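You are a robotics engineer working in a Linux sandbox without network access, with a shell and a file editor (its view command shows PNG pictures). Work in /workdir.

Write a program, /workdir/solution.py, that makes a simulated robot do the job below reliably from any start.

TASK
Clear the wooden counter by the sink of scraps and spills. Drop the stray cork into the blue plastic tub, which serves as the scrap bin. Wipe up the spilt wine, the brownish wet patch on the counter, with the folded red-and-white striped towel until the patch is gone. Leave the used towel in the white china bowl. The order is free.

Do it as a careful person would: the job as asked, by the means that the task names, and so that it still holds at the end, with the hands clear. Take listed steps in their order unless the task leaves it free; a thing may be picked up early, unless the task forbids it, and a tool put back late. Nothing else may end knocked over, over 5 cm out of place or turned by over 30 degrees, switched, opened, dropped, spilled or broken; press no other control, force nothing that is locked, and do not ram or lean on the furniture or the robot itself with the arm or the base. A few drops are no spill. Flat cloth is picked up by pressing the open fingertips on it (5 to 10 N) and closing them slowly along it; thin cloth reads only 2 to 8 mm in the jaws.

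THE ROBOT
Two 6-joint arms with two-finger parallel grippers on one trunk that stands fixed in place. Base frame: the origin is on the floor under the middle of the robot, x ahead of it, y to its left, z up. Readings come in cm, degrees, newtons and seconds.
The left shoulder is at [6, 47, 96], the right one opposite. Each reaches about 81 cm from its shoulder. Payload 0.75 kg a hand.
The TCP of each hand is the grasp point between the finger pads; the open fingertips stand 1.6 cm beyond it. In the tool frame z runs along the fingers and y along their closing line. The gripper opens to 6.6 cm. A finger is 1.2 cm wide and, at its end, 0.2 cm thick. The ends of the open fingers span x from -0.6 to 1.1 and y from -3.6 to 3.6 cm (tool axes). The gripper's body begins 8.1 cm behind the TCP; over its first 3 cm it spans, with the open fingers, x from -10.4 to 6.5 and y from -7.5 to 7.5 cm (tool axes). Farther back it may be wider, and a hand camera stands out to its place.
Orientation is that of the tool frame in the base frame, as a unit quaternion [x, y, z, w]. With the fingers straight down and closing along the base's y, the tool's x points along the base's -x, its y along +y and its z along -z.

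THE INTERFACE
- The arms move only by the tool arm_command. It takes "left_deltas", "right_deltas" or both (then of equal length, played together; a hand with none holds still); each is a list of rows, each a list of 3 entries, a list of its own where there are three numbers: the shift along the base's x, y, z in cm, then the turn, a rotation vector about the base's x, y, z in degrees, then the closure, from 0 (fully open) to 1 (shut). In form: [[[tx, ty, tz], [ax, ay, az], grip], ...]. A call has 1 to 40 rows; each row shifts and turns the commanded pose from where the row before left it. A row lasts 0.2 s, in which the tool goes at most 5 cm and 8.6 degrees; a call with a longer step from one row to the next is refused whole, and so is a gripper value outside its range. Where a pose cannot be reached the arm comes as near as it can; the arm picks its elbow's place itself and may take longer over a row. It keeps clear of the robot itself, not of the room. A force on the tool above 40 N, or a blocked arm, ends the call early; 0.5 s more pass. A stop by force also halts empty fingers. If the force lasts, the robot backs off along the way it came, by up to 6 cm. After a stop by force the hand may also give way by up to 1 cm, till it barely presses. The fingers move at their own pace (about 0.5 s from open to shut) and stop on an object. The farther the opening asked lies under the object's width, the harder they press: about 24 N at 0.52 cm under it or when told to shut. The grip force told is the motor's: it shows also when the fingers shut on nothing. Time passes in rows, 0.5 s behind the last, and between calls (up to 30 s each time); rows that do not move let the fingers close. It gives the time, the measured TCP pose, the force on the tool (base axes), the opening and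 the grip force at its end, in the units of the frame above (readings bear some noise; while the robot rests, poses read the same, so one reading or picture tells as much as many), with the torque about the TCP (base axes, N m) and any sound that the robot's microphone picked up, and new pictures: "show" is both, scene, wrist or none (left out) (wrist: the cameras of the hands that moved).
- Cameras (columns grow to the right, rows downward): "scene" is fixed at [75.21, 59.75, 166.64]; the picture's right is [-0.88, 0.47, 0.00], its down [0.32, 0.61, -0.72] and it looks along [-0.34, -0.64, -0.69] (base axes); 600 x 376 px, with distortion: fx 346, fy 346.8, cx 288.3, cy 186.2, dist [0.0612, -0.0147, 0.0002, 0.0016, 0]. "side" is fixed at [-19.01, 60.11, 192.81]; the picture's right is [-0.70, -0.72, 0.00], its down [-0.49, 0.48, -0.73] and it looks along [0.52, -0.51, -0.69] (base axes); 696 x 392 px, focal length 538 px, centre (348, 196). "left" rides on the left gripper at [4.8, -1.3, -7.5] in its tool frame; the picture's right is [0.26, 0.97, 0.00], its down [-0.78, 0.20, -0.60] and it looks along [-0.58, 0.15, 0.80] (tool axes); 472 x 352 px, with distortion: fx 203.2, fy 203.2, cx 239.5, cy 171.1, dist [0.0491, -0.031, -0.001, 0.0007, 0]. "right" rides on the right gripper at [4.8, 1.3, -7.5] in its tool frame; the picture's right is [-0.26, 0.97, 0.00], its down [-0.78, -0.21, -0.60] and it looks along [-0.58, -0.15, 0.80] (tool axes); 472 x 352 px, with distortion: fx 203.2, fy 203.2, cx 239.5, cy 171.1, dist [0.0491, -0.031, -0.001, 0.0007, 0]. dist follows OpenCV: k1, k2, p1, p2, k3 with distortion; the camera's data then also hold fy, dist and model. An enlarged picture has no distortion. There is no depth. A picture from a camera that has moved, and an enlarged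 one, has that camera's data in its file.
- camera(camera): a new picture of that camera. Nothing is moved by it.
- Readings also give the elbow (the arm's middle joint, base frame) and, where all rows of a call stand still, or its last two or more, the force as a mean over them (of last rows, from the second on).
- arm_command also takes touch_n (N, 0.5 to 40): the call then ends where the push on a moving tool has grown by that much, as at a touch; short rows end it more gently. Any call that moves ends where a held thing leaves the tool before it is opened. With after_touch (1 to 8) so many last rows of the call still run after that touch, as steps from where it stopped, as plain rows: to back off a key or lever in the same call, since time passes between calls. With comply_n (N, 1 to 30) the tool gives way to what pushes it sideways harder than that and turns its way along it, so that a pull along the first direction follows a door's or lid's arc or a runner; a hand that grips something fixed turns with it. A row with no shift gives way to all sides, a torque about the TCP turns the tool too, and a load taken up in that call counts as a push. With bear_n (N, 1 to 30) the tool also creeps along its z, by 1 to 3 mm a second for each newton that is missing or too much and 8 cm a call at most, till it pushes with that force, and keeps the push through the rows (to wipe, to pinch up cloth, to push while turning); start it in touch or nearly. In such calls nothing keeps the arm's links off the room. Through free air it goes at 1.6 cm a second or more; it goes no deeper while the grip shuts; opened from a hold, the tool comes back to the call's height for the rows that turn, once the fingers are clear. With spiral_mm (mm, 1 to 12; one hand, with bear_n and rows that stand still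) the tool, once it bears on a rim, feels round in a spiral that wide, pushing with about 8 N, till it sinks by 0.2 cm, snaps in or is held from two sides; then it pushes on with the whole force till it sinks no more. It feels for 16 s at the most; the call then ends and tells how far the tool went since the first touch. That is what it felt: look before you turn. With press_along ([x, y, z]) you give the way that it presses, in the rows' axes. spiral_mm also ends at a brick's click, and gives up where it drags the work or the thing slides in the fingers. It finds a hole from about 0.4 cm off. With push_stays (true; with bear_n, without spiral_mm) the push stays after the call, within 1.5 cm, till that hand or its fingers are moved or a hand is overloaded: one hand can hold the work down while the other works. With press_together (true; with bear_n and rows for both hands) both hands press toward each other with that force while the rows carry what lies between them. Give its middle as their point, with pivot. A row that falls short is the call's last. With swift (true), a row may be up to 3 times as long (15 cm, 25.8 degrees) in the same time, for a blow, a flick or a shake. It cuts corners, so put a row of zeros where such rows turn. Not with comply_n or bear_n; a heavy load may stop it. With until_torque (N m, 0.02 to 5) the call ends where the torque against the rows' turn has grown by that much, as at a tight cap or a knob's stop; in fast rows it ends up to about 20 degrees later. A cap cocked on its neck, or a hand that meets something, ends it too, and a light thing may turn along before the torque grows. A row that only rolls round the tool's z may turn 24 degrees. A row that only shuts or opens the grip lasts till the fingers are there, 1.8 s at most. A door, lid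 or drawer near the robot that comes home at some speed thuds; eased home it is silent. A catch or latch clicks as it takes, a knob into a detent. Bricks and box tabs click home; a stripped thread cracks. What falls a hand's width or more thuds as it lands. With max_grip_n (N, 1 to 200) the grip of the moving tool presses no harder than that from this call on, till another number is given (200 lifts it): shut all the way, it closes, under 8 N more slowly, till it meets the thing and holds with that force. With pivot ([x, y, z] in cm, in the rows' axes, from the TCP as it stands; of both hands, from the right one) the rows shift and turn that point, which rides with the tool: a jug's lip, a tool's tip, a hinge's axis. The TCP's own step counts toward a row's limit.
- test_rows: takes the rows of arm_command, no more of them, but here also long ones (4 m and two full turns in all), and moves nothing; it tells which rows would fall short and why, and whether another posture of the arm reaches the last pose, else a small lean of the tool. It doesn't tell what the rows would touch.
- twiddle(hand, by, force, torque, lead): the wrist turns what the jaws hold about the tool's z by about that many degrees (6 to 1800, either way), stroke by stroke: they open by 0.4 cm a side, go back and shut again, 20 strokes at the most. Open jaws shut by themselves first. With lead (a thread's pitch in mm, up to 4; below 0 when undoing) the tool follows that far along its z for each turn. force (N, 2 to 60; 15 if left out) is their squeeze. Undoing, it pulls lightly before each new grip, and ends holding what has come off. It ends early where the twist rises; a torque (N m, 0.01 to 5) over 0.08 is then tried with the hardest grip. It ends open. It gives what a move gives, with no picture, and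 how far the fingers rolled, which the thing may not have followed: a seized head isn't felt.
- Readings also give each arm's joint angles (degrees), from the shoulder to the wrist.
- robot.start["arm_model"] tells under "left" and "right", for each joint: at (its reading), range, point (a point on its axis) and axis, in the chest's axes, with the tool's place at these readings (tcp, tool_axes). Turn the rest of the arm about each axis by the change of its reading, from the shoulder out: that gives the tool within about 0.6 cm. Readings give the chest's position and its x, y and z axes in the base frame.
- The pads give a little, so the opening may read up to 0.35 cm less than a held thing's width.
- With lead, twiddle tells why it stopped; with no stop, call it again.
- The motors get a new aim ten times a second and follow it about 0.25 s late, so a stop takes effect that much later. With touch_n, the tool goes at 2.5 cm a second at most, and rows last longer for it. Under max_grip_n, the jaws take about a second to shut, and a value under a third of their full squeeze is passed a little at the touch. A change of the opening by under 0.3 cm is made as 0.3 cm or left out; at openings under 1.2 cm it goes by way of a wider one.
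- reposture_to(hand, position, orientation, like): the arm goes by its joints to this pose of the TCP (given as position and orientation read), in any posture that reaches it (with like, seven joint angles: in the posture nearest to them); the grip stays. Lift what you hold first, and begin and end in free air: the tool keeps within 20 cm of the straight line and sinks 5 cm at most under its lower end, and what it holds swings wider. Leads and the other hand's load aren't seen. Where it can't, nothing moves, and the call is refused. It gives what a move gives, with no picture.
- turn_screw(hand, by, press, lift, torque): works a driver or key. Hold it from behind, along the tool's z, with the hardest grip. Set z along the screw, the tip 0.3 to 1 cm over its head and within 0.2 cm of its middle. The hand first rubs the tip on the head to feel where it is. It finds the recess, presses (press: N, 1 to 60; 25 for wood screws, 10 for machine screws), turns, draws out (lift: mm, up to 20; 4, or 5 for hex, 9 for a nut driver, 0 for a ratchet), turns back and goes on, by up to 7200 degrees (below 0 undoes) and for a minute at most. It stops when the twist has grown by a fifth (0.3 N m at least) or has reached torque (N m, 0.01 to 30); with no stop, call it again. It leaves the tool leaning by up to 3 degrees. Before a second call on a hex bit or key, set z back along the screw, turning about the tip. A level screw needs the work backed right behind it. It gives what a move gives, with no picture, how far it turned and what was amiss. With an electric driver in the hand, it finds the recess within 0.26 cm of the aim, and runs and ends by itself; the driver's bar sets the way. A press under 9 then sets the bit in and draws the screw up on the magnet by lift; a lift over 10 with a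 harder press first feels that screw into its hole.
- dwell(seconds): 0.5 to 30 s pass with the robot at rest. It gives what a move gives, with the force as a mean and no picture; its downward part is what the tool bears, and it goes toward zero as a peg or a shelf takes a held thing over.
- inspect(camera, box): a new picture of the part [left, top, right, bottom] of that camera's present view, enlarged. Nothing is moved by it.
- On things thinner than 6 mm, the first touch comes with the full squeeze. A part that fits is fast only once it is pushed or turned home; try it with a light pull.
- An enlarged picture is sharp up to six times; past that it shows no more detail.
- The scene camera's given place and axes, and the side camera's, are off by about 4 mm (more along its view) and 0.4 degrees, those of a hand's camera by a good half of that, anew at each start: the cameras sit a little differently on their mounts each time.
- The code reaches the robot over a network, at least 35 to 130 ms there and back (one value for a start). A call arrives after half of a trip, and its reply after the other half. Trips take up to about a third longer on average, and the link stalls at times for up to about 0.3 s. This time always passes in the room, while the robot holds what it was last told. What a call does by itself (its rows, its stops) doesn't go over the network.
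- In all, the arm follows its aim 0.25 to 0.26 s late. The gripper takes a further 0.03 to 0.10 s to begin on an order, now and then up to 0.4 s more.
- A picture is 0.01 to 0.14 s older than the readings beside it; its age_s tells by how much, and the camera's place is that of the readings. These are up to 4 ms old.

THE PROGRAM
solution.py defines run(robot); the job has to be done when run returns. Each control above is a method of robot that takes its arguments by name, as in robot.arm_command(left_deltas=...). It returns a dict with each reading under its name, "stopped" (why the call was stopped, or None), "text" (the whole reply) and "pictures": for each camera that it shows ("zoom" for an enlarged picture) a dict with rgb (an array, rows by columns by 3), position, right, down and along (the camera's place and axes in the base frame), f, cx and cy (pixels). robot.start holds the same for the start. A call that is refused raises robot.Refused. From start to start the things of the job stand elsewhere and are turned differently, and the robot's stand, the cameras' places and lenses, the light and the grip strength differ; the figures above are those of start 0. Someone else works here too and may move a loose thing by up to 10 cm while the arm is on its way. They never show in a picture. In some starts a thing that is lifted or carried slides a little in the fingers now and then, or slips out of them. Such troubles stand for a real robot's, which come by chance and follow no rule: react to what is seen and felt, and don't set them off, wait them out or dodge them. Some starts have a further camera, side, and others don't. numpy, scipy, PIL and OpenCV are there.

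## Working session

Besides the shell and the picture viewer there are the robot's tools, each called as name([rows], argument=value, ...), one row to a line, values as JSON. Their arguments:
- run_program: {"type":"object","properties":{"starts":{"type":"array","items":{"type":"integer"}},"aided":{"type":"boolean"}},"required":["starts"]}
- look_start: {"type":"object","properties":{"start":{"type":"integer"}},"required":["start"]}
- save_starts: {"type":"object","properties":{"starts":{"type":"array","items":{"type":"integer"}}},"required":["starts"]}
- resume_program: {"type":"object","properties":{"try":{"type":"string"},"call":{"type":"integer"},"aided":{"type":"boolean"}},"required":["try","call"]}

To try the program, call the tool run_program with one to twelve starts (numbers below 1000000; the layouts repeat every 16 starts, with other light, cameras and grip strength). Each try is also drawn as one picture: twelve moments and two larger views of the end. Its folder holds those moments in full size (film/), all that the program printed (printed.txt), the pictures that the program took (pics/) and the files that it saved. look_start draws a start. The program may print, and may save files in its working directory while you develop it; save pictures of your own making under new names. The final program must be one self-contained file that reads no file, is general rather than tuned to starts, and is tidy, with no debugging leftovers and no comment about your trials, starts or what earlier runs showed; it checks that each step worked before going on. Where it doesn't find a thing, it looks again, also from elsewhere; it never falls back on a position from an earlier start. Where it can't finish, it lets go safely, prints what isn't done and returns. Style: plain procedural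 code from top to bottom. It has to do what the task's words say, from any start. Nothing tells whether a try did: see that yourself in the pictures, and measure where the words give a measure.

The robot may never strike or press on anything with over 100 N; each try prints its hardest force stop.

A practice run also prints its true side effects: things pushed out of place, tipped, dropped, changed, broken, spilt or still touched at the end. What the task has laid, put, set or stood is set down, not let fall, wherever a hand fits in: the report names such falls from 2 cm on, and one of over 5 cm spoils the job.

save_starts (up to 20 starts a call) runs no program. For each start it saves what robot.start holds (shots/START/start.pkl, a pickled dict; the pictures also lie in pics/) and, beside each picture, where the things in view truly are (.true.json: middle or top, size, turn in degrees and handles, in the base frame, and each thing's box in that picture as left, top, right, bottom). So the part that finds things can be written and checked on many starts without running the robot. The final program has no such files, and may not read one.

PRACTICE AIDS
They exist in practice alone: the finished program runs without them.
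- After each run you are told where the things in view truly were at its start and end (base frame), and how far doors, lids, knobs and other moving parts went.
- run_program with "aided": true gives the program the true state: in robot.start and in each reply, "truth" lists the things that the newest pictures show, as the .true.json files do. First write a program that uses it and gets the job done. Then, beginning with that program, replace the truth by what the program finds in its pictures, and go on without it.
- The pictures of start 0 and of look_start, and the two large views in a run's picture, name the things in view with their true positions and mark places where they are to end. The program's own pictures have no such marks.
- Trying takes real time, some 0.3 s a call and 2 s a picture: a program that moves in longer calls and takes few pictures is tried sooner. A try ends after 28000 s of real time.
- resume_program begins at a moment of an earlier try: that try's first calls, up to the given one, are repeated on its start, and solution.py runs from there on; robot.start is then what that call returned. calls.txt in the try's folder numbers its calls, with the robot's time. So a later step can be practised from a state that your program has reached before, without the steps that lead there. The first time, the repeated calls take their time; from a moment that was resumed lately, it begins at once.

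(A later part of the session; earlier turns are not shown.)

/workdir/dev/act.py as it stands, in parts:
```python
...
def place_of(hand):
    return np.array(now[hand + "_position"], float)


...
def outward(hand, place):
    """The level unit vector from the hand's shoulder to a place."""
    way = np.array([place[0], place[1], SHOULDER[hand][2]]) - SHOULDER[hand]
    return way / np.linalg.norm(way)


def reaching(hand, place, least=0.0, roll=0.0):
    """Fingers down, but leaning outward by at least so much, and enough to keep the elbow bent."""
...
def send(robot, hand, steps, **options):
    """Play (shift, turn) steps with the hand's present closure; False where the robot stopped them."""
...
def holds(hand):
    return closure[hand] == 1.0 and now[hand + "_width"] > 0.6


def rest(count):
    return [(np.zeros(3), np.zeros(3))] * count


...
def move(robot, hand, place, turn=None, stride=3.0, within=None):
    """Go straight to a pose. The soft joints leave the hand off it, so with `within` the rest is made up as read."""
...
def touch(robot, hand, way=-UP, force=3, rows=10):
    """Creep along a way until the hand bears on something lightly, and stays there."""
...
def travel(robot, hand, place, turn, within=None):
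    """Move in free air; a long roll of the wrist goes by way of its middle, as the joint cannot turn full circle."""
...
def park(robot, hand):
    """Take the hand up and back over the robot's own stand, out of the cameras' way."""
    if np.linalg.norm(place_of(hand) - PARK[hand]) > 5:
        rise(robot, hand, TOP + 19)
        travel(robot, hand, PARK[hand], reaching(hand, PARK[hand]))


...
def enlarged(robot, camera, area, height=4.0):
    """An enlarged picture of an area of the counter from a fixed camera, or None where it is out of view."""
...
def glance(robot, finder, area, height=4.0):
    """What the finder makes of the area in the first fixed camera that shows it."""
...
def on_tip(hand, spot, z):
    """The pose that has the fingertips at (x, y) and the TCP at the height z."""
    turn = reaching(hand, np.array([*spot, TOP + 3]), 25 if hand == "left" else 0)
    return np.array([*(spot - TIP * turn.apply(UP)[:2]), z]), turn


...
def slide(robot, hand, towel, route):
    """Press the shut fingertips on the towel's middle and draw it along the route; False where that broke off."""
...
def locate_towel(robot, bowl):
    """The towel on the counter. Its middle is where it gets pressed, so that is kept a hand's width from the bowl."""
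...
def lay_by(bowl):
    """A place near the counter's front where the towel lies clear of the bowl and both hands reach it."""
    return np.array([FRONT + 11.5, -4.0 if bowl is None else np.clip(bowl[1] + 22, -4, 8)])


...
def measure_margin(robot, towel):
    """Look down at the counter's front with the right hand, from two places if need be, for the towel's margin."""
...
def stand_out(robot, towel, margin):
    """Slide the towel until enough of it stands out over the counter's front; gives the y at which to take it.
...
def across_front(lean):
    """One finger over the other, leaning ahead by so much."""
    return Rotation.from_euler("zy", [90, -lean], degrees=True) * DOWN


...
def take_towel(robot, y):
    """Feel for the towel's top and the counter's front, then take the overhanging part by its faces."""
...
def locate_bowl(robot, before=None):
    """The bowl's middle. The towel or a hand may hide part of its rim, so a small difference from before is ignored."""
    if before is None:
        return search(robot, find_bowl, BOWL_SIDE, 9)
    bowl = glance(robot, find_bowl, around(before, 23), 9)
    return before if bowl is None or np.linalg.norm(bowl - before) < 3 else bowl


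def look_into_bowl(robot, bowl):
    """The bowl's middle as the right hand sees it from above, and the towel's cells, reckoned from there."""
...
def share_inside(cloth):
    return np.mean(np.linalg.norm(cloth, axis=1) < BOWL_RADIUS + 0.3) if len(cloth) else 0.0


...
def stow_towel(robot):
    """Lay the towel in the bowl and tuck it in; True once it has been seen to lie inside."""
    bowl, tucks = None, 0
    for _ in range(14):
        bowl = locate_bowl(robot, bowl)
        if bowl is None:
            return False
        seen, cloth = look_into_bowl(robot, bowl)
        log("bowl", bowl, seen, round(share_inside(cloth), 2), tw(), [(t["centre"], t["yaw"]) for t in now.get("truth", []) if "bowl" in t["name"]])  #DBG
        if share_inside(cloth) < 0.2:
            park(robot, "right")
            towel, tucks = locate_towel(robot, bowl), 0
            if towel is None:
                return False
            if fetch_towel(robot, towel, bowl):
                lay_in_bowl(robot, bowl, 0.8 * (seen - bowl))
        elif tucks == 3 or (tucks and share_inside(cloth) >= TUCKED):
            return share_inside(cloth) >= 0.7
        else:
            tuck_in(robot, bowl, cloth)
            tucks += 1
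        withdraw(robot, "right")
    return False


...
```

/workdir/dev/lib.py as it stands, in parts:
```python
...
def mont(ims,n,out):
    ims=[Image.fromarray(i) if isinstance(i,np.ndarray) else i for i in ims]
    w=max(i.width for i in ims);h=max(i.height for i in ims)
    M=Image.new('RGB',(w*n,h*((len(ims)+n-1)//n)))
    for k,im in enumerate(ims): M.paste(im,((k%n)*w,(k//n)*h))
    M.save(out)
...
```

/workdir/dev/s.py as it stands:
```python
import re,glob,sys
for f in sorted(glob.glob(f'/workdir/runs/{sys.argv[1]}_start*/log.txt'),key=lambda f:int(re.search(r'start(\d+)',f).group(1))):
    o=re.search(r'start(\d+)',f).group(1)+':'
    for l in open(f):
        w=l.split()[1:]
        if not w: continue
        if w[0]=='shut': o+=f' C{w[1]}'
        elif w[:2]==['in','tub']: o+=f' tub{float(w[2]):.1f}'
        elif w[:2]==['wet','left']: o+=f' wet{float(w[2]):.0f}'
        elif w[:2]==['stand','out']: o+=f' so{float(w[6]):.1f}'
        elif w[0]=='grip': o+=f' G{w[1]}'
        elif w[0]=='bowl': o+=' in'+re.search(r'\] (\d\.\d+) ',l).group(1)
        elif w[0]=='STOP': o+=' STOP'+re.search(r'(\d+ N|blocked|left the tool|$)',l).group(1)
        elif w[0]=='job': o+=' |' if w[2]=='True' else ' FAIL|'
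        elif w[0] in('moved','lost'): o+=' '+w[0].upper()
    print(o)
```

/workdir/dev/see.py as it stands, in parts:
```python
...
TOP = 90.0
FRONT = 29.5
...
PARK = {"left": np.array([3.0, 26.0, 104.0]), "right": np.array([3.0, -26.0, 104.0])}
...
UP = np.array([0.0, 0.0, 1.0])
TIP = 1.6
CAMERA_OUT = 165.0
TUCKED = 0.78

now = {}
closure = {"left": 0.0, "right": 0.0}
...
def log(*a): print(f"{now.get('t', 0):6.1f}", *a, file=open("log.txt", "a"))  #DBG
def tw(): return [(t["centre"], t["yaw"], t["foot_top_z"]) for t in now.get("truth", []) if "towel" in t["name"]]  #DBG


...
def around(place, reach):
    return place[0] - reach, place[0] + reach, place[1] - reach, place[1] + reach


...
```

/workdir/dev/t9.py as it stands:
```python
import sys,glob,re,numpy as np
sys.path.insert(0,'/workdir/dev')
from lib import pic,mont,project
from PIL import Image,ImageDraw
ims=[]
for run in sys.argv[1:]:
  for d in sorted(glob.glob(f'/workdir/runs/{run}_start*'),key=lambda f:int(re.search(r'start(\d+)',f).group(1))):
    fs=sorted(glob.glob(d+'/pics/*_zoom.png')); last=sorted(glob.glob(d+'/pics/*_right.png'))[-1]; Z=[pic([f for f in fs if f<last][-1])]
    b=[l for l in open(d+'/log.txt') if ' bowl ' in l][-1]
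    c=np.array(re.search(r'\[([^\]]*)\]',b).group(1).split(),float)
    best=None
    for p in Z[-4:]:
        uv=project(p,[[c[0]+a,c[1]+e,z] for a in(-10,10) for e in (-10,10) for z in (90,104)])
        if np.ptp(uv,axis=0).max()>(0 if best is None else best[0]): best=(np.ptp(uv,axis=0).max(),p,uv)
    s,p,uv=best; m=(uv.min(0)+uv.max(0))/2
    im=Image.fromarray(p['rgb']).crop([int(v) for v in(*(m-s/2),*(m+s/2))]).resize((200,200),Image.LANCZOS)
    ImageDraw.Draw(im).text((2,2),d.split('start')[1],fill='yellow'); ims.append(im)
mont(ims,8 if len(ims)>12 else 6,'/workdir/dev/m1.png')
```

run_program(starts=[2034,2035,2036,2037,2038,2039,2040,2041,2042,2043,2044,2045])

```text
start 2034: the program ran to its end; ended at 219 s after 162 calls; force stops 0; side effects: none; picture: runs/034_start2034/film.png
truly, at the start (base frame, cm): cork middle [48.6, 29.1, 91.3], turned 110.0 degrees; food tub middle [74.4, 20.4, 94.0], turned 1.0 degrees; folded tea towel middle [37.1, 0.9, 90.8], turned -90.0 degrees; china bowl middle [42.5, -25.0, 94.3], turned -90.0 degrees; bagged parcel middle [63.9, -38.3, 98.0], turned -90.0 degrees
truly, at the end (base frame, cm): cork middle [73.1, 19.9, 91.6], turned 61.0 degrees; food tub middle [74.4, 20.4, 94.0], turned 1.0 degrees; folded tea towel middle [42.3, -25.4, 95.8], turned -32.0 degrees; china bowl middle [42.4, -25.0, 94.3], turned -91.0 degrees
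truly, parts that move: cold tap turns from 0 (shut) to 90 (open) degrees: 0 at the start, 0 to 0 on the way, 0 at the end

start 2035: the program ran to its end; ended at 233 s after 172 calls; force stops 0; side effects: none; picture: runs/034_start2035/film.png
truly, at the start (base frame, cm): cork middle [41.6, 13.6, 91.3], turned -131.0 degrees; food tub middle [69.5, 15.7, 94.0], turned -16.0 degrees; folded tea towel middle [43.1, -8.5, 90.8], turned 93.0 degrees; china bowl middle [40.0, -36.8, 94.3], turned -90.0 degrees
truly, at the end (base frame, cm): cork middle [68.3, 16.3, 91.6], turned -125.0 degrees; food tub middle [69.5, 15.7, 94.0], turned -16.0 degrees; folded tea towel middle [39.5, -36.9, 96.0], turned 147.0 degrees; china bowl middle [40.0, -36.8, 94.3], turned -90.0 degrees
truly, parts that move: cold tap turns from 0 (shut) to 90 (open) degrees: 0 at the start, 0 to 0 on the way, 0 at the end; hot tap turns from 0 (shut) to 90 (open) degrees: 0 at the start, 0 to 0 on the way, 0 at the end

start 2036: the program ran to its end; ended at 230 s after 163 calls; force stops 0; side effects: none; picture: runs/034_start2036/film.png
truly, at the start (base frame, cm): cork middle [40.5, 18.3, 91.3], turned 179.0 degrees; food tub middle [70.6, 11.2, 94.0], turned 149.0 degrees; folded tea towel middle [39.3, -7.7, 90.8], turned -95.0 degrees; china bowl middle [41.2, -35.0, 94.3], turned -90.0 degrees
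truly, at the end (base frame, cm): cork middle [69.3, 11.9, 91.6], turned -117.0 degrees; food tub middle [70.6, 11.2, 94.0], turned 150.0 degrees; folded tea towel middle [40.1, -34.4, 96.3], turned -49.0 degrees; china bowl middle [41.5, -35.0, 94.3], turned -91.0 degrees
truly, parts that move: cold tap turns from 0 (shut) to 90 (open) degrees: 0 at the start, 0 to 0 on the way, 0 at the end

start 2037: the program ran to its end; ended at 262 s after 187 calls; force stops 0; side effects: none; picture: runs/034_start2037/film.png
truly, at the start (base frame, cm): cork middle [44.7, 7.8, 91.3], turned 88.0 degrees; food tub middle [65.7, 14.1, 94.0], turned 107.0 degrees; folded tea towel middle [42.3, -14.1, 90.8], turned 89.0 degrees; china bowl middle [40.0, -37.0, 94.3], turned -90.0 degrees
truly, at the end (base frame, cm): cork middle [67.7, 12.5, 91.7], turned 105.0 degrees; food tub middle [65.7, 14.1, 94.0], turned 107.0 degrees; folded tea towel middle [38.5, -36.4, 95.5], turned 90.0 degrees; china bowl middle [40.0, -37.0, 94.3], turned -90.0 degrees
truly, parts that move: cold tap turns from 0 (shut) to 90 (open) degrees: 0 at the start, 0 to 0 on the way, 0 at the end

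start 2038: the program ran to its end; ended at 236 s after 175 calls; force stops 0; side effects: none; picture: runs/034_start2038/film.png
truly, at the start (base frame, cm): cork middle [41.0, 24.3, 91.3], turned -104.0 degrees; food tub middle [68.9, 12.3, 94.0], turned -137.0 degrees; folded tea towel middle [44.5, -7.2, 90.8], turned 123.0 degrees; china bowl middle [42.0, -30.0, 94.3], turned -90.0 degrees
truly, at the end (base frame, cm): cork middle [66.9, 12.7, 91.6], turned -124.0 degrees; food tub middle [68.9, 12.3, 94.0], turned -137.0 degrees; folded tea towel middle [40.6, -28.3, 95.8], turned 167.0 degrees; china bowl middle [42.3, -30.1, 94.3], turned -89.0 degrees
truly, parts that move: cold tap turns from 0 (shut) to 90 (open) degrees: 0 at the start, 0 to 0 on the way, 0 at the end

start 2039: the program ran to its end; ended at 253 s after 188 calls; force stops 0; side effects: none; picture: runs/034_start2039/film.png
truly, at the start (base frame, cm): cork middle [36.1, 20.1, 91.3], turned -48.0 degrees; food tub middle [69.8, 15.5, 94.0], turned 75.0 degrees; folded tea towel middle [38.5, -13.1, 90.8], turned 65.0 degrees; china bowl middle [40.0, -35.8, 94.3], turned -90.0 degrees
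truly, at the end (base frame, cm): cork middle [68.2, 15.3, 91.6], turned 69.0 degrees; food tub middle [69.8, 15.5, 94.0], turned 75.0 degrees; folded tea towel middle [39.1, -36.0, 96.1], turned 115.0 degrees; china bowl middle [40.0, -35.7, 94.3], turned -91.0 degrees
truly, parts that move: cold tap turns from 0 (shut) to 90 (open) degrees: 0 at the start, 0 to 0 on the way, 0 at the end

start 2040: the program ran to its end; ended at 248 s after 180 calls; force stops 0; side effects: none; picture: runs/034_start2040/film.png
truly, at the start (base frame, cm): cork middle [38.3, 23.4, 91.3], turned 162.0 degrees; food tub middle [74.7, 18.6, 94.0], turned 133.0 degrees; folded tea towel middle [41.0, -12.2, 90.8], turned 79.0 degrees; china bowl middle [39.1, -35.0, 94.3], turned -90.0 degrees; bagged parcel middle [60.5, -48.3, 98.0], turned -90.0 degrees
truly, at the end (base frame, cm): cork middle [72.6, 18.6, 91.6], turned -111.0 degrees; food tub middle [74.7, 18.6, 94.0], turned 133.0 degrees; folded tea towel middle [38.1, -35.7, 95.0], turned 99.0 degrees; china bowl middle [39.3, -35.2, 94.3], turned -88.0 degrees
truly, parts that move: cold tap turns from 0 (shut) to 90 (open) degrees: 0 at the start, 0 to 0 on the way, 0 at the end; hot tap turns from 0 (shut) to 90 (open) degrees: 0 at the start, 0 to 0 on the way, 0 at the end

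start 2041: the program ran to its end; ended at 229 s after 171 calls; force stops 0; side effects: none; picture: runs/034_start2041/film.png
truly, at the start (base frame, cm): cork middle [51.3, 18.2, 91.3], turned 65.0 degrees; food tub middle [66.2, 20.3, 94.0], turned -26.0 degrees; folded tea towel middle [40.2, -14.4, 90.8], turned 90.0 degrees; china bowl middle [40.0, -38.5, 94.3], turned -90.0 degrees
truly, at the end (base frame, cm): cork middle [68.1, 19.0, 91.6], turned 69.0 degrees; food tub middle [66.2, 20.3, 94.0], turned -26.0 degrees; folded tea towel middle [35.4, -39.9, 96.2], turned 114.0 degrees; china bowl middle [40.0, -38.5, 94.3], turned -90.0 degrees
truly, parts that move: cold tap turns from 0 (shut) to 90 (open) degrees: 0 at the start, 0 to 0 on the way, 0 at the end; hot tap turns from 0 (shut) to 90 (open) degrees: 0 at the start, 0 to 0 on the way, 0 at the end

start 2042: the program ran to its end; ended at 211 s after 155 calls; force stops 0; side effects: none; picture: runs/034_start2042/film.png
truly, at the start (base frame, cm): cork middle [55.9, 23.9, 91.3], turned -88.0 degrees; food tub middle [67.7, 8.6, 94.0], turned -154.0 degrees; folded tea towel middle [39.7, -6.3, 90.8], turned -57.0 degrees; china bowl middle [40.0, -32.9, 94.3], turned -90.0 degrees; bagged parcel middle [61.4, -46.2, 98.0], turned -90.0 degrees
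truly, at the end (base frame, cm): cork middle [67.0, 9.4, 91.6], turned -124.0 degrees; food tub middle [67.7, 8.6, 94.0], turned -154.0 degrees; folded tea towel middle [38.1, -31.0, 96.1], turned -17.0 degrees; china bowl middle [40.0, -32.9, 94.3], turned -90.0 degrees
truly, parts that move: cold tap turns from 0 (shut) to 90 (open) degrees: 0 at the start, 0 to 0 on the way, 0 at the end

start 2043: the program ran to its end; ended at 249 s after 187 calls; force stops 0; side effects: none; picture: runs/034_start2043/film.png
truly, at the start (base frame, cm): cork middle [33.7, 8.9, 91.3], turned 117.0 degrees; food tub middle [66.3, 19.9, 94.0], turned 5.0 degrees; folded tea towel middle [39.5, -10.6, 90.8], turned 139.0 degrees; china bowl middle [40.0, -36.9, 94.3], turned -90.0 degrees
truly, at the end (base frame, cm): cork middle [68.2, 18.4, 91.6], turned -66.0 degrees; food tub middle [66.3, 19.9, 94.0], turned 5.0 degrees; folded tea towel middle [42.6, -36.6, 95.1], turned 164.0 degrees; china bowl middle [40.3, -36.8, 94.3], turned -86.0 degrees
truly, parts that move: cold tap turns from 0 (shut) to 90 (open) degrees: 0 at the start, 0 to 0 on the way, 0 at the end; hot tap turns from 0 (shut) to 90 (open) degrees: 0 at the start, 0 to 0 on the way, 0 at the end

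start 2044: the program ran to its end; ended at 229 s after 165 calls; force stops 0; side effects: none; picture: runs/034_start2044/film.png
truly, at the start (base frame, cm): cork middle [51.5, 33.9, 91.3], turned -67.0 degrees; food tub middle [73.7, 26.1, 94.0], turned -166.0 degrees; folded tea towel middle [43.4, 2.2, 90.8], turned -69.0 degrees; china bowl middle [41.6, -25.0, 94.3], turned -90.0 degrees; bagged parcel middle [63.0, -38.3, 98.0], turned -90.0 degrees
truly, at the end (base frame, cm): cork middle [74.5, 24.7, 91.7], turned -69.0 degrees; food tub middle [73.7, 26.1, 94.0], turned -166.0 degrees; folded tea towel middle [40.1, -25.8, 97.3], turned -20.0 degrees; china bowl middle [41.6, -25.0, 94.3], turned -90.0 degrees
truly, parts that move: cold tap turns from 0 (shut) to 90 (open) degrees: 0 at the start, 0 to 0 on the way, 0 at the end

start 2045: the program ran to its end; ended at 244 s after 177 calls; force stops 0; side effects: none; picture: runs/034_start2045/film.png
truly, at the start (base frame, cm): cork middle [41.2, 20.6, 91.3], turned -79.0 degrees; food tub middle [73.6, 20.1, 94.0], turned 112.0 degrees; folded tea towel middle [43.1, 0.7, 90.8], turned -89.0 degrees; china bowl middle [40.0, -28.1, 94.3], turned -90.0 degrees
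truly, at the end (base frame, cm): cork middle [72.1, 19.8, 91.6], turned -119.0 degrees; food tub middle [73.6, 20.1, 94.0], turned 112.0 degrees; folded tea towel middle [39.7, -28.7, 96.2], turned -63.0 degrees; china bowl middle [40.0, -28.1, 94.3], turned -89.0 degrees
truly, parts that move: cold tap turns from 0 (shut) to 90 (open) degrees: 0 at the start, 0 to 0 on the way, 0 at the end
```

```bash
cd /workdir; python3 dev/s.py 033; python3 dev/s.py 034; cat runs/033_*/printed.txt runs/034_*/printed.txt; for s in 2024 2025 2027; do echo == $s; grep -E ' (tuck|bowl|release) ' runs/033_start$s/log.txt | cut -c1-90 | tail -n +3; done; python3 dev/t9.py 033 034
```

```text
2022: C2.37 tub8.7 | wet0 | in0.0 so8.0 so0.3 G1.89 in0.98 in1.0 |
2023: C2.42 tub7.8 | wet0 | in0.0 so5.9 so0.2 G1.71 in0.96 in0.95 |
2024: C2.4 tub8.0 | wet0 | in0.0 so6.9 so-0.7 so0.0 G1.78 in0.92 in0.93 |
2025: C2.2 tub6.4 | wet0 | in0.0 so6.3 so0.2 G1.72 in0.9 in0.93 |
2026: C2.35 tub7.7 | wet0 | in0.0 so6.1 so0.3 G2.07 in1.0 in1.0 |
2027: C2.35 tub6.2 | wet0 | in0.0 so5.2 so0.1 G1.74 in0.83 in0.93 |
2028: C2.37 tub7.6 | wet0 | in0.0 so6.4 so0.5 G1.7 in1.0 in1.0 |
2029: C2.44 tub7.6 | wet0 | in0.0 so7.4 so0.6 so0.2 G1.7 in0.92 in0.97 |
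2030: C1.99 tub5.8 | wet0 | in0.0 so7.8 so1.7 so0.2 G1.65 in1.0 in1.0 |
2031: C2.41 tub7.1 | wet0 | in0.0 so4.1 so0.7 so0.0 G1.71 in0.98 in1.0 |
2032: C2.28 tub8.2 | wet0 | in0.0 so5.7 so0.1 G1.74 in1.0 in1.0 |
2033: C2.21 tub7.6 | wet0 | in0.0 so6.0 so0.4 G1.79 in0.83 in0.98 |
2034: C2.42 tub7.5 | wet0 | in0.0 so7.3 so0.3 G1.81 in0.95 in1.0 |
2035: C2.41 tub7.9 | wet0 | in0.0 so7.1 so-0.1 G1.74 in1.0 in1.0 |
2036: C2.32 tub8.5 | wet0 | in0.0 so7.5 so0.2 G1.74 in0.71 in1.0 |
2037: C2.35 tub5.8 | wet0 | in0.0 so8.8 so1.5 so0.1 G1.73 in1.0 in1.0 |
2038: C2.36 tub8.1 | wet0 | in0.0 so4.7 so0.6 G1.71 in1.0 in0.98 |
2039: C2.33 tub8.3 | wet0 | in0.0 so7.5 so0.1 G1.7 in1.0 in1.0 |
2040: C2.42 tub8.0 | wet0 | in0.0 so6.2 so-0.5 G1.75 in1.0 in1.0 |
2041: C2.41 tub6.5 | wet0 | in0.0 so6.6 so0.6 G1.74 in0.9 in0.89 |
2042: C2.38 tub8.8 | wet0 | in0.0 so5.2 so0.2 G2.06 in0.8 in0.85 |
2043: C2.35 tub6.6 | wet0 | in0.0 so5.1 so0.3 G1.7 in1.0 in1.0 |
2044: C2.37 tub4.7 | wet0 | in0.03 so6.6 so-0.2 G1.89 in1.0 in1.0 |
2045: C2.37 tub7.6 | wet0 | in0.0 so8.3 so1.1 so0.6 G1.74 in0.96 in1.0 |
== 2024
 221.2 release [ 32.8 -37.6 105.5] 1.73 []
 231.9 bowl [ 38.5 -36. ] [ 37.8 -36. ] 0.92 [] []
 235.2 tuck [ 35.6 -36.3 104.8] []
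 244.0 tuck [ 35.6 -36.3  99.1] []
 253.4 bowl [ 38.5 -36. ] [ 37.8 -36. ] 0.93 [] []
== 2025
 210.9 release [ 34.  -40.7 105.6] 1.7 []
 222.2 bowl [ 40.2 -40. ] [ 39.  -39.8] 0.9 [] []
 225.6 tuck [ 36.8 -41.4 104.8] []
 232.8 tuck [ 36.8 -41.4  99.3] []
 243.4 bowl [ 40.2 -40. ] [ 39.  -39.8] 0.93 [] []
== 2027
 205.0 release [ 35.  -37.2 105.3] 1.65 []
 215.3 bowl [ 44.  -34.8] [ 42.5 -35.5] 0.83 [] []
 219.5 tuck [ 40.9 -32.  104.7] []
 226.6 tuck [ 40.6 -32.  100.3] []
 236.1 bowl [ 44.  -34.8] [ 42.2 -35.2] 0.93 [] []
```

View /workdir/dev/m1.png

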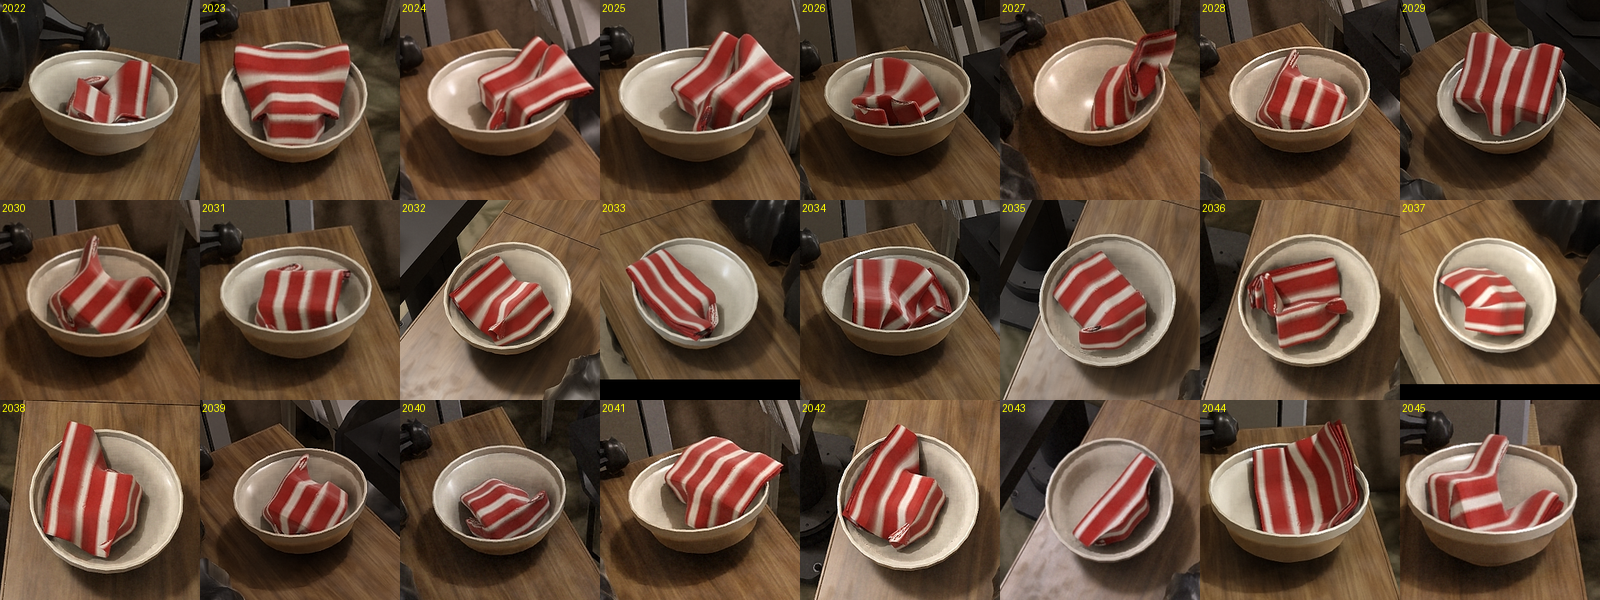

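```bash
cd /workdir && sed -i 's/^TUCKED = 0.78/TUCKED = 0.95/' dev/see.py && python3 - <<'E'
s=open('dev/act.py').read()
s=s.replace("elif tucks == 3 or (tucks and share_inside(cloth) >= TUCKED):","elif tucks == 3 or (tucks and share_inside(cloth) >= (TUCKED if tucks == 1 else 0.8)):")
open('dev/act.py','w').write(s)
E
grep -n TUCKED dev/*.py | grep -E 'see.py|act.py'; cat dev/see.py dev/act.py > solution.py
```

```text
dev/act.py:504:    if share_inside(cloth) < TUCKED:
dev/act.py:539:        elif tucks == 3 or (tucks and share_inside(cloth) >= (TUCKED if tucks == 1 else 0.8)):
dev/see.py:23:TUCKED = 0.95
```

run_program(starts=[2023,2024,2025,2027,2029,2033,2041,2042,10,2004,2009,2010])

```text
start 2023: the program ran to its end; ended at 252 s after 175 calls; force stops 0; side effects: none; picture: runs/035_start2023/film.png
truly, at the start (base frame, cm): cork middle [36.1, 20.1, 91.3], turned -48.0 degrees; food tub middle [69.8, 15.5, 94.0], turned 75.0 degrees; folded tea towel middle [38.5, -13.1, 90.8], turned 65.0 degrees; china bowl middle [40.0, -35.8, 94.3], turned -90.0 degrees
truly, at the end (base frame, cm): cork middle [68.2, 15.2, 91.6], turned -160.0 degrees; food tub middle [69.8, 15.5, 94.0], turned 75.0 degrees; folded tea towel middle [40.1, -37.5, 95.8], turned 83.0 degrees; china bowl middle [40.0, -35.8, 94.3], turned -90.0 degrees
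truly, parts that move: cold tap turns from 0 (shut) to 90 (open) degrees: 0 at the start, 0 to 0 on the way, 0 at the end

start 2024: the program ran to its end; ended at 253 s after 190 calls; force stops 0; side effects: none; picture: runs/035_start2024/film.png
truly, at the start (base frame, cm): cork middle [38.3, 23.4, 91.3], turned 162.0 degrees; food tub middle [74.7, 18.6, 94.0], turned 133.0 degrees; folded tea towel middle [41.0, -12.2, 90.8], turned 79.0 degrees; china bowl middle [39.1, -35.0, 94.3], turned -90.0 degrees
truly, at the end (base frame, cm): cork middle [72.4, 18.5, 91.6], turned -103.0 degrees; food tub middle [74.7, 18.6, 94.0], turned 133.0 degrees; folded tea towel middle [38.0, -34.3, 96.9], turned 126.0 degrees; china bowl middle [39.0, -35.0, 94.3], turned -89.0 degrees
truly, parts that move: cold tap turns from 0 (shut) to 90 (open) degrees: 0 at the start, 0 to 0 on the way, 0 at the end; hot tap turns from 0 (shut) to 90 (open) degrees: 0 at the start, 0 to 0 on the way, 0 at the end

start 2025: the program ran to its end; ended at 246 s after 173 calls; force stops 0; side effects: none; picture: runs/035_start2025/film.png
truly, at the start (base frame, cm): cork middle [51.3, 18.2, 91.3], turned 65.0 degrees; food tub middle [66.2, 20.3, 94.0], turned -26.0 degrees; folded tea towel middle [40.2, -14.4, 90.8], turned 90.0 degrees; china bowl middle [40.0, -38.5, 94.3], turned -90.0 degrees
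truly, at the end (base frame, cm): cork middle [67.8, 18.8, 91.6], turned 68.0 degrees; food tub middle [66.2, 20.3, 94.0], turned -26.0 degrees; folded tea towel middle [36.5, -37.8, 96.2], turned 122.0 degrees; china bowl middle [40.0, -38.6, 94.3], turned -92.0 degrees
truly, parts that move: cold tap turns from 0 (shut) to 90 (open) degrees: 0 at the start, 0 to 0 on the way, 0 at the end; hot tap turns from 0 (shut) to 90 (open) degrees: 0 at the start, 0 to 0 on the way, 0 at the end

start 2027: the program ran to its end; ended at 255 s after 193 calls; force stops 0; side effects: white bowl was pushed out of place; picture: runs/035_start2027/film.png
truly, at the start (base frame, cm): cork middle [33.7, 8.9, 91.3], turned 117.0 degrees; food tub middle [66.3, 19.9, 94.0], turned 5.0 degrees; folded tea towel middle [39.5, -10.6, 90.8], turned 139.0 degrees; china bowl middle [40.0, -36.9, 94.3], turned -90.0 degrees
truly, at the end (base frame, cm): cork middle [68.0, 18.3, 91.6], turned -88.0 degrees; food tub middle [66.3, 19.9, 94.0], turned 5.0 degrees; folded tea towel middle [36.2, -39.3, 96.1], turned -145.0 degrees; china bowl middle [37.5, -36.7, 94.3], turned -135.0 degrees
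truly, parts that move: cold tap turns from 0 (shut) to 90 (open) degrees: 0 at the start, 0 to 0 on the way, 0 at the end; hot tap turns from 0 (shut) to 90 (open) degrees: 0 at the start, 0 to 0 on the way, 0 at the end

start 2029: the program ran to its end; ended at 243 s after 176 calls; force stops 0; side effects: none; picture: runs/035_start2029/film.png
truly, at the start (base frame, cm): cork middle [41.2, 20.6, 91.3], turned -79.0 degrees; food tub middle [73.6, 20.1, 94.0], turned 112.0 degrees; folded tea towel middle [43.1, 0.7, 90.8], turned -89.0 degrees; china bowl middle [40.0, -28.1, 94.3], turned -90.0 degrees; bagged parcel middle [61.4, -41.4, 98.0], turned -90.0 degrees
truly, at the end (base frame, cm): cork middle [72.1, 20.2, 91.6], turned -122.0 degrees; food tub middle [73.6, 20.1, 94.0], turned 112.0 degrees; folded tea towel middle [39.6, -28.7, 95.8], turned -54.0 degrees; china bowl middle [40.1, -28.4, 94.3], turned -87.0 degrees
truly, parts that move: cold tap turns from 0 (shut) to 90 (open) degrees: 0 at the start, 0 to 0 on the way, 0 at the end

start 2033: the program ran to its end; ended at 230 s after 167 calls; force stops 0; side effects: none; picture: runs/035_start2033/film.png
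truly, at the start (base frame, cm): cork middle [43.0, 13.6, 91.3], turned 167.0 degrees; food tub middle [73.5, 24.6, 94.0], turned 67.0 degrees; folded tea towel middle [38.6, -4.9, 90.8], turned -36.0 degrees; china bowl middle [40.0, -28.4, 94.3], turned -90.0 degrees
truly, at the end (base frame, cm): cork middle [71.6, 25.3, 91.6], turned -108.0 degrees; food tub middle [73.5, 24.6, 94.0], turned 67.0 degrees; folded tea towel middle [38.7, -28.7, 95.9], turned 1.0 degrees; china bowl middle [40.0, -28.4, 94.3], turned -90.0 degrees
truly, parts that move: cold tap turns from 0 (shut) to 90 (open) degrees: 0 at the start, 0 to 0 on the way, 0 at the end

start 2041: the program ran to its end; ended at 251 s after 190 calls; force stops 0; side effects: none; picture: runs/035_start2041/film.png
truly, at the start (base frame, cm): cork middle [51.3, 18.2, 91.3], turned 65.0 degrees; food tub middle [66.2, 20.3, 94.0], turned -26.0 degrees; folded tea towel middle [40.2, -14.4, 90.8], turned 90.0 degrees; china bowl middle [40.0, -38.5, 94.3], turned -90.0 degrees
truly, at the end (base frame, cm): cork middle [67.9, 18.7, 91.6], turned 34.0 degrees; food tub middle [66.2, 20.3, 94.0], turned -26.0 degrees; folded tea towel middle [38.5, -39.3, 95.4], turned 120.0 degrees; china bowl middle [39.9, -38.5, 94.3], turned -92.0 degrees
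truly, parts that move: cold tap turns from 0 (shut) to 90 (open) degrees: 0 at the start, 0 to 0 on the way, 0 at the end; hot tap turns from 0 (shut) to 90 (open) degrees: 0 at the start, 0 to 0 on the way, 0 at the end

start 2042: the program ran to its end; ended at 218 s after 160 calls; force stops 0; side effects: none; picture: runs/035_start2042/film.png
truly, at the start (base frame, cm): cork middle [55.9, 23.9, 91.3], turned -88.0 degrees; food tub middle [67.7, 8.6, 94.0], turned -154.0 degrees; folded tea towel middle [39.7, -6.3, 90.8], turned -57.0 degrees; china bowl middle [40.0, -32.9, 94.3], turned -90.0 degrees; bagged parcel middle [61.4, -46.2, 98.0], turned -90.0 degrees
truly, at the end (base frame, cm): cork middle [67.1, 9.3, 91.6], turned -124.0 degrees; food tub middle [67.7, 8.6, 94.0], turned -154.0 degrees; folded tea towel middle [39.1, -31.7, 95.0], turned -50.0 degrees; china bowl middle [39.9, -32.9, 94.3], turned -90.0 degrees
truly, parts that move: cold tap turns from 0 (shut) to 90 (open) degrees: 0 at the start, 0 to 0 on the way, 0 at the end

start 10: the program ran to its end; ended at 214 s after 158 calls; force stops 0; side effects: none; picture: runs/035_start10/film.png
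truly, at the start (base frame, cm): cork middle [55.9, 23.9, 91.3], turned -88.0 degrees; food tub middle [67.7, 8.6, 94.0], turned -154.0 degrees; folded tea towel middle [39.7, -6.3, 90.8], turned -57.0 degrees; china bowl middle [40.0, -32.9, 94.3], turned -90.0 degrees
truly, at the end (base frame, cm): cork middle [67.1, 9.0, 91.6], turned -127.0 degrees; food tub middle [67.7, 8.6, 94.0], turned -154.0 degrees; folded tea towel middle [40.3, -24.8, 95.5], turned 15.0 degrees; china bowl middle [41.0, -23.9, 94.3], turned -90.0 degrees
truly, parts that move: cold tap turns from 0 (shut) to 90 (open) degrees: 0 at the start, 0 to 0 on the way, 0 at the end

start 2004: the program ran to its end; ended at 272 s after 190 calls; force stops 0; side effects: none; picture: runs/035_start2004/film.png
truly, at the start (base frame, cm): cork middle [40.5, 18.3, 91.3], turned 179.0 degrees; food tub middle [70.6, 11.2, 94.0], turned 149.0 degrees; folded tea towel middle [39.3, -7.7, 90.8], turned -95.0 degrees; china bowl middle [41.2, -35.0, 94.3], turned -90.0 degrees
truly, at the end (base frame, cm): cork middle [69.2, 11.4, 91.6], turned -113.0 degrees; food tub middle [70.6, 11.2, 94.0], turned 150.0 degrees; folded tea towel middle [43.4, -36.8, 95.4], turned -87.0 degrees; china bowl middle [41.3, -35.2, 94.3], turned -94.0 degrees
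truly, parts that move: cold tap turns from 0 (shut) to 90 (open) degrees: 0 at the start, 0 to 0 on the way, 0 at the end

start 2009: the program ran to its end; ended at 254 s after 179 calls; force stops 0; side effects: none; picture: runs/035_start2009/film.png
truly, at the start (base frame, cm): cork middle [51.3, 18.2, 91.3], turned 65.0 degrees; food tub middle [66.2, 20.3, 94.0], turned -26.0 degrees; folded tea towel middle [40.2, -14.4, 90.8], turned 90.0 degrees; china bowl middle [40.0, -38.5, 94.3], turned -90.0 degrees
truly, at the end (base frame, cm): cork middle [68.0, 18.9, 91.6], turned 67.0 degrees; food tub middle [66.2, 20.3, 94.0], turned -26.0 degrees; folded tea towel middle [37.6, -39.5, 96.5], turned 110.0 degrees; china bowl middle [39.8, -38.6, 94.3], turned -88.0 degrees
truly, parts that move: cold tap turns from 0 (shut) to 90 (open) degrees: 0 at the start, 0 to 0 on the way, 0 at the end; hot tap turns from 0 (shut) to 90 (open) degrees: 0 at the start, 0 to 0 on the way, 0 at the end

start 2010: the program ran to its end; ended at 223 s after 158 calls; force stops 0; side effects: none; picture: runs/035_start2010/film.png
truly, at the start (base frame, cm): cork middle [55.9, 23.9, 91.3], turned -88.0 degrees; food tub middle [67.7, 8.6, 94.0], turned -154.0 degrees; folded tea towel middle [39.7, -6.3, 90.8], turned -57.0 degrees; china bowl middle [40.0, -32.9, 94.3], turned -90.0 degrees; bagged parcel middle [61.4, -46.2, 98.0], turned -90.0 degrees
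truly, at the end (base frame, cm): cork middle [67.3, 9.2, 91.6], turned -126.0 degrees; food tub middle [67.7, 8.6, 94.0], turned -154.0 degrees; folded tea towel middle [37.8, -31.6, 96.5], turned -23.0 degrees; china bowl middle [40.0, -32.9, 94.3], turned -90.0 degrees
truly, parts that move: cold tap turns from 0 (shut) to 90 (open) degrees: 0 at the start, 0 to 0 on the way, 0 at the end
```

```bash
cd /workdir; python3 dev/s.py 035; cat runs/035_*/printed.txt; for r in 033 035; do echo == $r; grep -E ' (tuck|bowl|release|felt|grip|stand) ' runs/${r}_start2027/log.txt | cut -c1-100 | tail -n +2; done; python3 - <<'E'
import sys,glob
sys.path.insert(0,'dev')
from lib import mont
from PIL import Image
fs=sorted(glob.glob('runs/035_start2027/pics/*.png'))[-12:-2]
print([f.split('/')[-1] for f in fs])
ims=[Image.open(f).convert('RGB') for f in fs]
ims=[i.resize((320,int(320*i.height/i.width))) for i in ims]
mont(ims,5,'dev/m1.png')
E
tail -62 runs/035_start2027/calls.txt | awk '{printf "%s:%s:%s ",$1,$2,substr($4,1,3)}'
```

```text
10: C2.32 tub8.3 | wet0 | in0.0 so9.0 so0.4 G1.77 in0.98 in1.0 |
2004: C2.29 tub8.6 | wet0 | in0.0 so7.6 so0.6 so0.3 G1.76 in0.89 in0.92 in0.92 |
2009: C2.3 tub6.6 | wet0 | in0.0 so7.7 so0.4 G1.73 in0.92 in1.0 |
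2010: C2.44 tub8.9 | wet0 | in0.0 so6.3 so-0.1 G1.86 in1.0 in1.0 |
2023: C2.42 tub8.0 | wet0 | in0.0 so5.9 so0.2 G1.71 in1.0 in0.99 |
2024: C2.4 tub7.7 | wet0 | in0.0 so6.5 so-0.3 G1.73 in0.99 in1.0 |
2025: C2.24 tub6.6 | wet0 | in0.0 so6.3 so0.5 G1.74 in0.98 in1.0 |
2027: C2.32 tub6.5 | wet0 | in0.0 so5.7 so0.1 G1.77 in1.0 in0.99 |
2029: C2.41 tub7.6 | wet0 | in0.0 so7.4 so0.8 so-0.1 G1.7 in1.0 in1.0 |
2033: C2.05 tub8.0 | wet0 | in0.0 so6.0 so0.4 G1.76 in0.49 in1.0 |
2041: C2.34 tub6.8 | wet0 | in0.0 so6.3 so0.3 G1.72 in1.0 in1.0 |
2042: C2.38 tub8.6 | wet0 | in0.0 so5.1 so0.2 G1.95 in1.0 in1.0 |
== 033
 128.3 bowl [ 41.  -36.5] [ 40.  -35.5] 0.0 [] []
 134.2 stand out 1.026091146897702 51.05 19.649999618530273 45.8204081550127 5.229591082047847 []
 153.3 stand out 1.026091146897702 45.926765 19.649999618530273 45.8204081550127 0.10635728688183121
 175.3 felt 91.39148861371235 29.406606579954705
 186.9 grip 1.74 [28.8 -7.6 91.1] []
 205.0 release [ 35.  -37.2 105.3] 1.65 []
 215.3 bowl [ 44.  -34.8] [ 42.5 -35.5] 0.83 [] []
 219.5 tuck [ 40.9 -32.  104.7] []
 226.6 tuck [ 40.6 -32.  100.3] []
 236.1 bowl [ 44.  -34.8] [ 42.2 -35.2] 0.93 [] []
== 035
 142.7 bowl [ 41.  -36.5] [ 40.2 -35.5] 0.0 [] []
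 148.7 stand out 1.5996103367483379 50.9 18.900001525878906 45.22439092973115 5.675610596147756 []
 167.9 stand out 1.5996103367483379 45.339325 18.900001525878906 45.22439092973115 0.114934021440724
 190.1 felt 91.3814434354881 29.39575515621421
 202.2 grip 1.77 [28.6 -7.9 91. ] []
 220.2 release [ 35.3 -37.2 105.5] 1.62 []
 229.6 bowl [ 41.  -36.5] [ 37.8 -35.2] 1.0 [] []
 233.8 tuck [ 41.5 -35.1 104.6] []
 242.7 tuck [ 41.4 -34.8  98.1] []
 252.5 bowl [ 41.  -36.5] [ 37.5 -35.8] 0.99 [] []
['168_right.png', '174_right.png', '178_right.png', '183_zoom.png', '186_zoom.png', '196_zoom.png', '200_zoom.png', '203_right.png', '218_zoom.png', '222_right.png']
132:180.9:arm 133:182.8:arm 134:183.9:arm 135:185.3:arm 136:188.3:arm 137:190.1:arm 138:191.2:arm 139:192.6:arm 140:193.8:arm 141:193.8:cam 142:195.6:arm 143:196.8:arm 144:197.6:arm 145:198.4:arm 146:198.4:cam 147:199.2:arm 148:200.0:arm 149:202.2:arm 150:202.2:cam 151:203.8:arm 152:205.8:arm 153:207.9:arm 154:208.0:ins 155:210.0:arm 156:211.4:arm 157:211.5:ins 158:212.3:arm 159:213.7:arm 160:215.1:arm 161:216.2:arm 162:217.2:arm 163:218.4:arm 164:219.4:arm 165:220.2:arm 166:220.2:ins 167:221.8:arm 168:223.6:arm 169:225.9:arm 170:226.0:ins 171:227.0:arm 172:229.6:arm 173:229.7:cam 174:230.9:arm 175:232.1:arm 176:233.1:arm 177:233.8:arm 178:235.6:arm 179:237.4:arm 180:239.2:arm 181:240.9:arm 182:242.7:arm 183:244.1:arm 184:245.4:arm 185:248.0:arm 186:248.1:ins 187:248.9:arm 188:249.9:arm 189:252.5:arm 190:252.5:cam 191:255.2:arm 192:255.2:ins 193:255.3:ins 
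```

View /workdir/dev/m1.png

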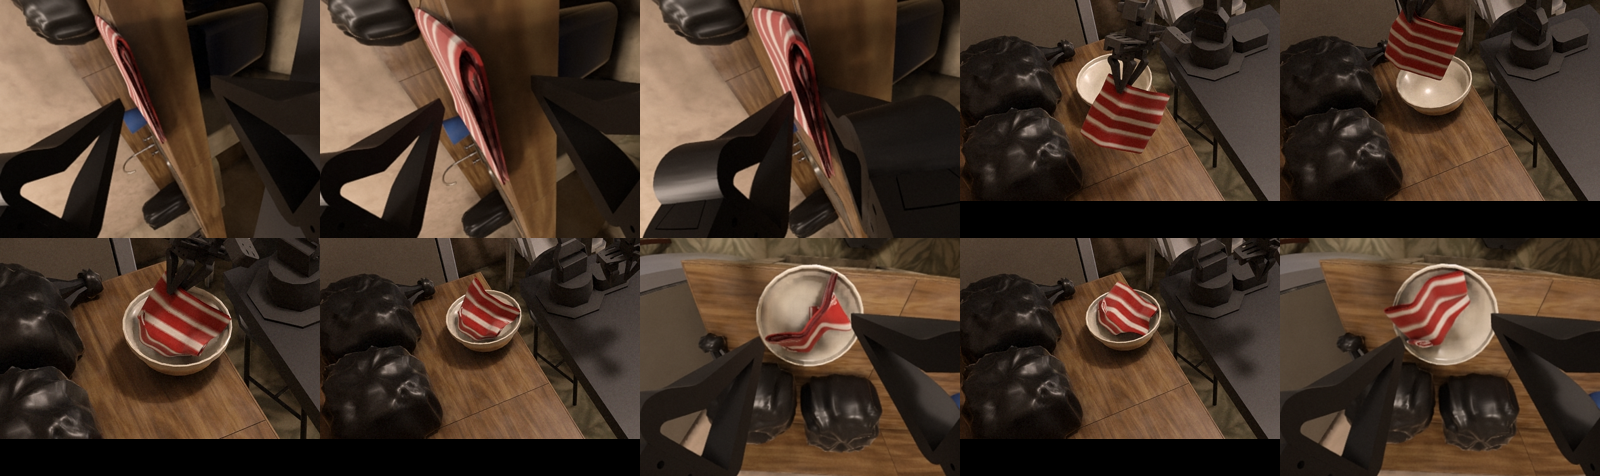

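```bash
cd /workdir && cat > dev/r8.py <<'E'


def tb(): return [(np.array(t["centre"]), t["yaw"]) for t in now.get("truth", []) if "bowl" in t["name"]][0]


def skew(towel):
    return (cv2.minAreaRect(towel["outline"])[2] + 45) % 90 - 45


def turn_towel(robot, towel, angle):
    hand = "right"
    closure[hand] = 0.3
    half = Rotation.from_euler("z", -angle / 2, degrees=True)
    def pose(z, a):
        turn = Rotation.from_euler("z", a, degrees=True) * on_tip(hand, towel["middle"], z)[1]
        return np.array([*(towel["middle"] - TIP * turn.apply(UP)[:2]), z]), turn
    travel(robot, hand, *pose(TOP + 15, -angle / 2))
    move(robot, hand, *pose(TOP + 5, -angle / 2), 2.5, 0.6)
    touch(robot, hand, force=7, rows=6)
    n = int(abs(angle) / 2.5) + 1
    send(robot, hand, [(np.zeros(3), UP * angle / n)] * n + rest(2), bear_n=7, press_along=[0, 0, -1])
    send(robot, hand, [(UP, np.zeros(3))] * 4)
    park(robot, hand)


def run(robot):
    now.update(robot.start)
    for hand in PARK:
        park(robot, hand)
    bowl = locate_bowl(robot)
    seen, cloth = look_into_bowl(robot, bowl)
    park(robot, "right")
    towel = locate_towel(robot, bowl)
    if np.linalg.norm(towel["middle"] - lay_by(bowl)) > 5:
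        slide(robot, "right", towel, [lay_by(bowl)])
        towel = locate_towel(robot, bowl)
    rng = np.random.default_rng(int(towel["middle"][0] * 1000))
    want = rng.choice([-1, 1]) * rng.uniform(10, 24)
    angle = (want - skew(towel) + 45) % 90 - 45
    s0 = skew(towel)
    turn_towel(robot, towel, angle)
    towel = locate_towel(robot, bowl)
    log("turn", round(s0), round(angle), round((skew(towel) - s0 + 45) % 90 - 45))
    margin = measure_margin(robot, towel)
    y = stand_out(robot, towel, margin)
    now["truth"] = robot.camera(camera="scene")["truth"]
    true_y = tw()[0][0][1]
    towel = glance(robot, find_towel, around(towel["middle"], 22))
    cells = towel["cells"]
    foot = cells[cells[:, 0] > cells[:, 0].max() - 3, 1].mean() - y
    sk = skew(towel)
    mid = towel["middle"][1] - y
    take_towel(robot, y)
    hand = "right"
    yy = place_of(hand)[1]
    move(robot, hand, np.array([FRONT + 11, yy, TOP + 16]), across_front(30), 2.0)
    place = np.array([FRONT + 13, (yy + bowl[1]) / 2 + 6, TOP + 30])
    move(robot, hand, place, reaching(hand, place, 0, -90), 2.0)
    now["truth"] = robot.camera(camera="scene")["truth"]
    bias = bowl + 0.8 * (seen - bowl) - tb()[0][:2]
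    for k, s in enumerate([0, *rng.permutation([-2.2, 2.2]), 0, *rng.permutation([-4.4, 4.4])]):
        b0, yaw0 = tb()
        way = outward(hand, b0)
        left = np.cross(UP, way)
        aim = b0[:2] + bias + s * left[:2]
        place = np.array([*aim, TOP + 30]) + 1.5 * way
        move(robot, hand, place, reaching(hand, place, 0, -90), 2.0, 0.8)
        if k == 0:
            log("hang", "skew", round(sk), "foot", round(foot, 1), "mid", round(mid, 1), "true mid", round(true_y - y, 1), "hangs", round((tw()[0][0] - place_of(hand)) @ left, 1), "to bowl", round((tw()[0][0] - b0) @ left, 1))
            enlarged(robot, "scene", around(bowl, 12), 30)
        rises = []
        for out, height, lean in ((1.5, 23, 0), (-2, 20, 20), (-5, 16.5, 40), (-5.5, 13.5, 45)):
            place = np.array([*aim, TOP + height]) + out * way
            move(robot, hand, place, reaching(hand, place, lean, -90), 1.2, 1.2)
            rises.append(round(tb()[0][2] - 94.3, 1))
        place = np.array([*aim, TOP + 28]) - 2 * way
        move(robot, hand, place, reaching(hand, place, 15, -90), 1.5)
        b1, yaw1 = tb()
        log("lay", s, max(rises), round(yaw1 - yaw0), round(np.linalg.norm(b1 - b0), 1))
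        if not holds(hand):
            break
E
cat > dev/t11.py <<'E'
import glob,sys
for run in sys.argv[1:]:
  for f in sorted(glob.glob(f'/workdir/runs/{run}_start*/log.txt')):
    o=f.split('start')[1].split('/')[0]; lay=[]
    for l in open(f):
        w=l.split()[1:]
        if w and w[0] in('turn','hang'): o+=' '+' '.join(w).replace('hang ','| ')
        if w and w[0]=='lay': lay.append((float(w[1]),f'{w[2]}/{w[3]}/{w[4]}'))
    print(o); print('      ',*[f'{a:+.0f}: {b} ' for a,b in sorted(lay,key=lambda p:p[0])])
E
cat dev/see.py dev/act.py dev/r8.py > solution.py
```

```text
(no output)
```

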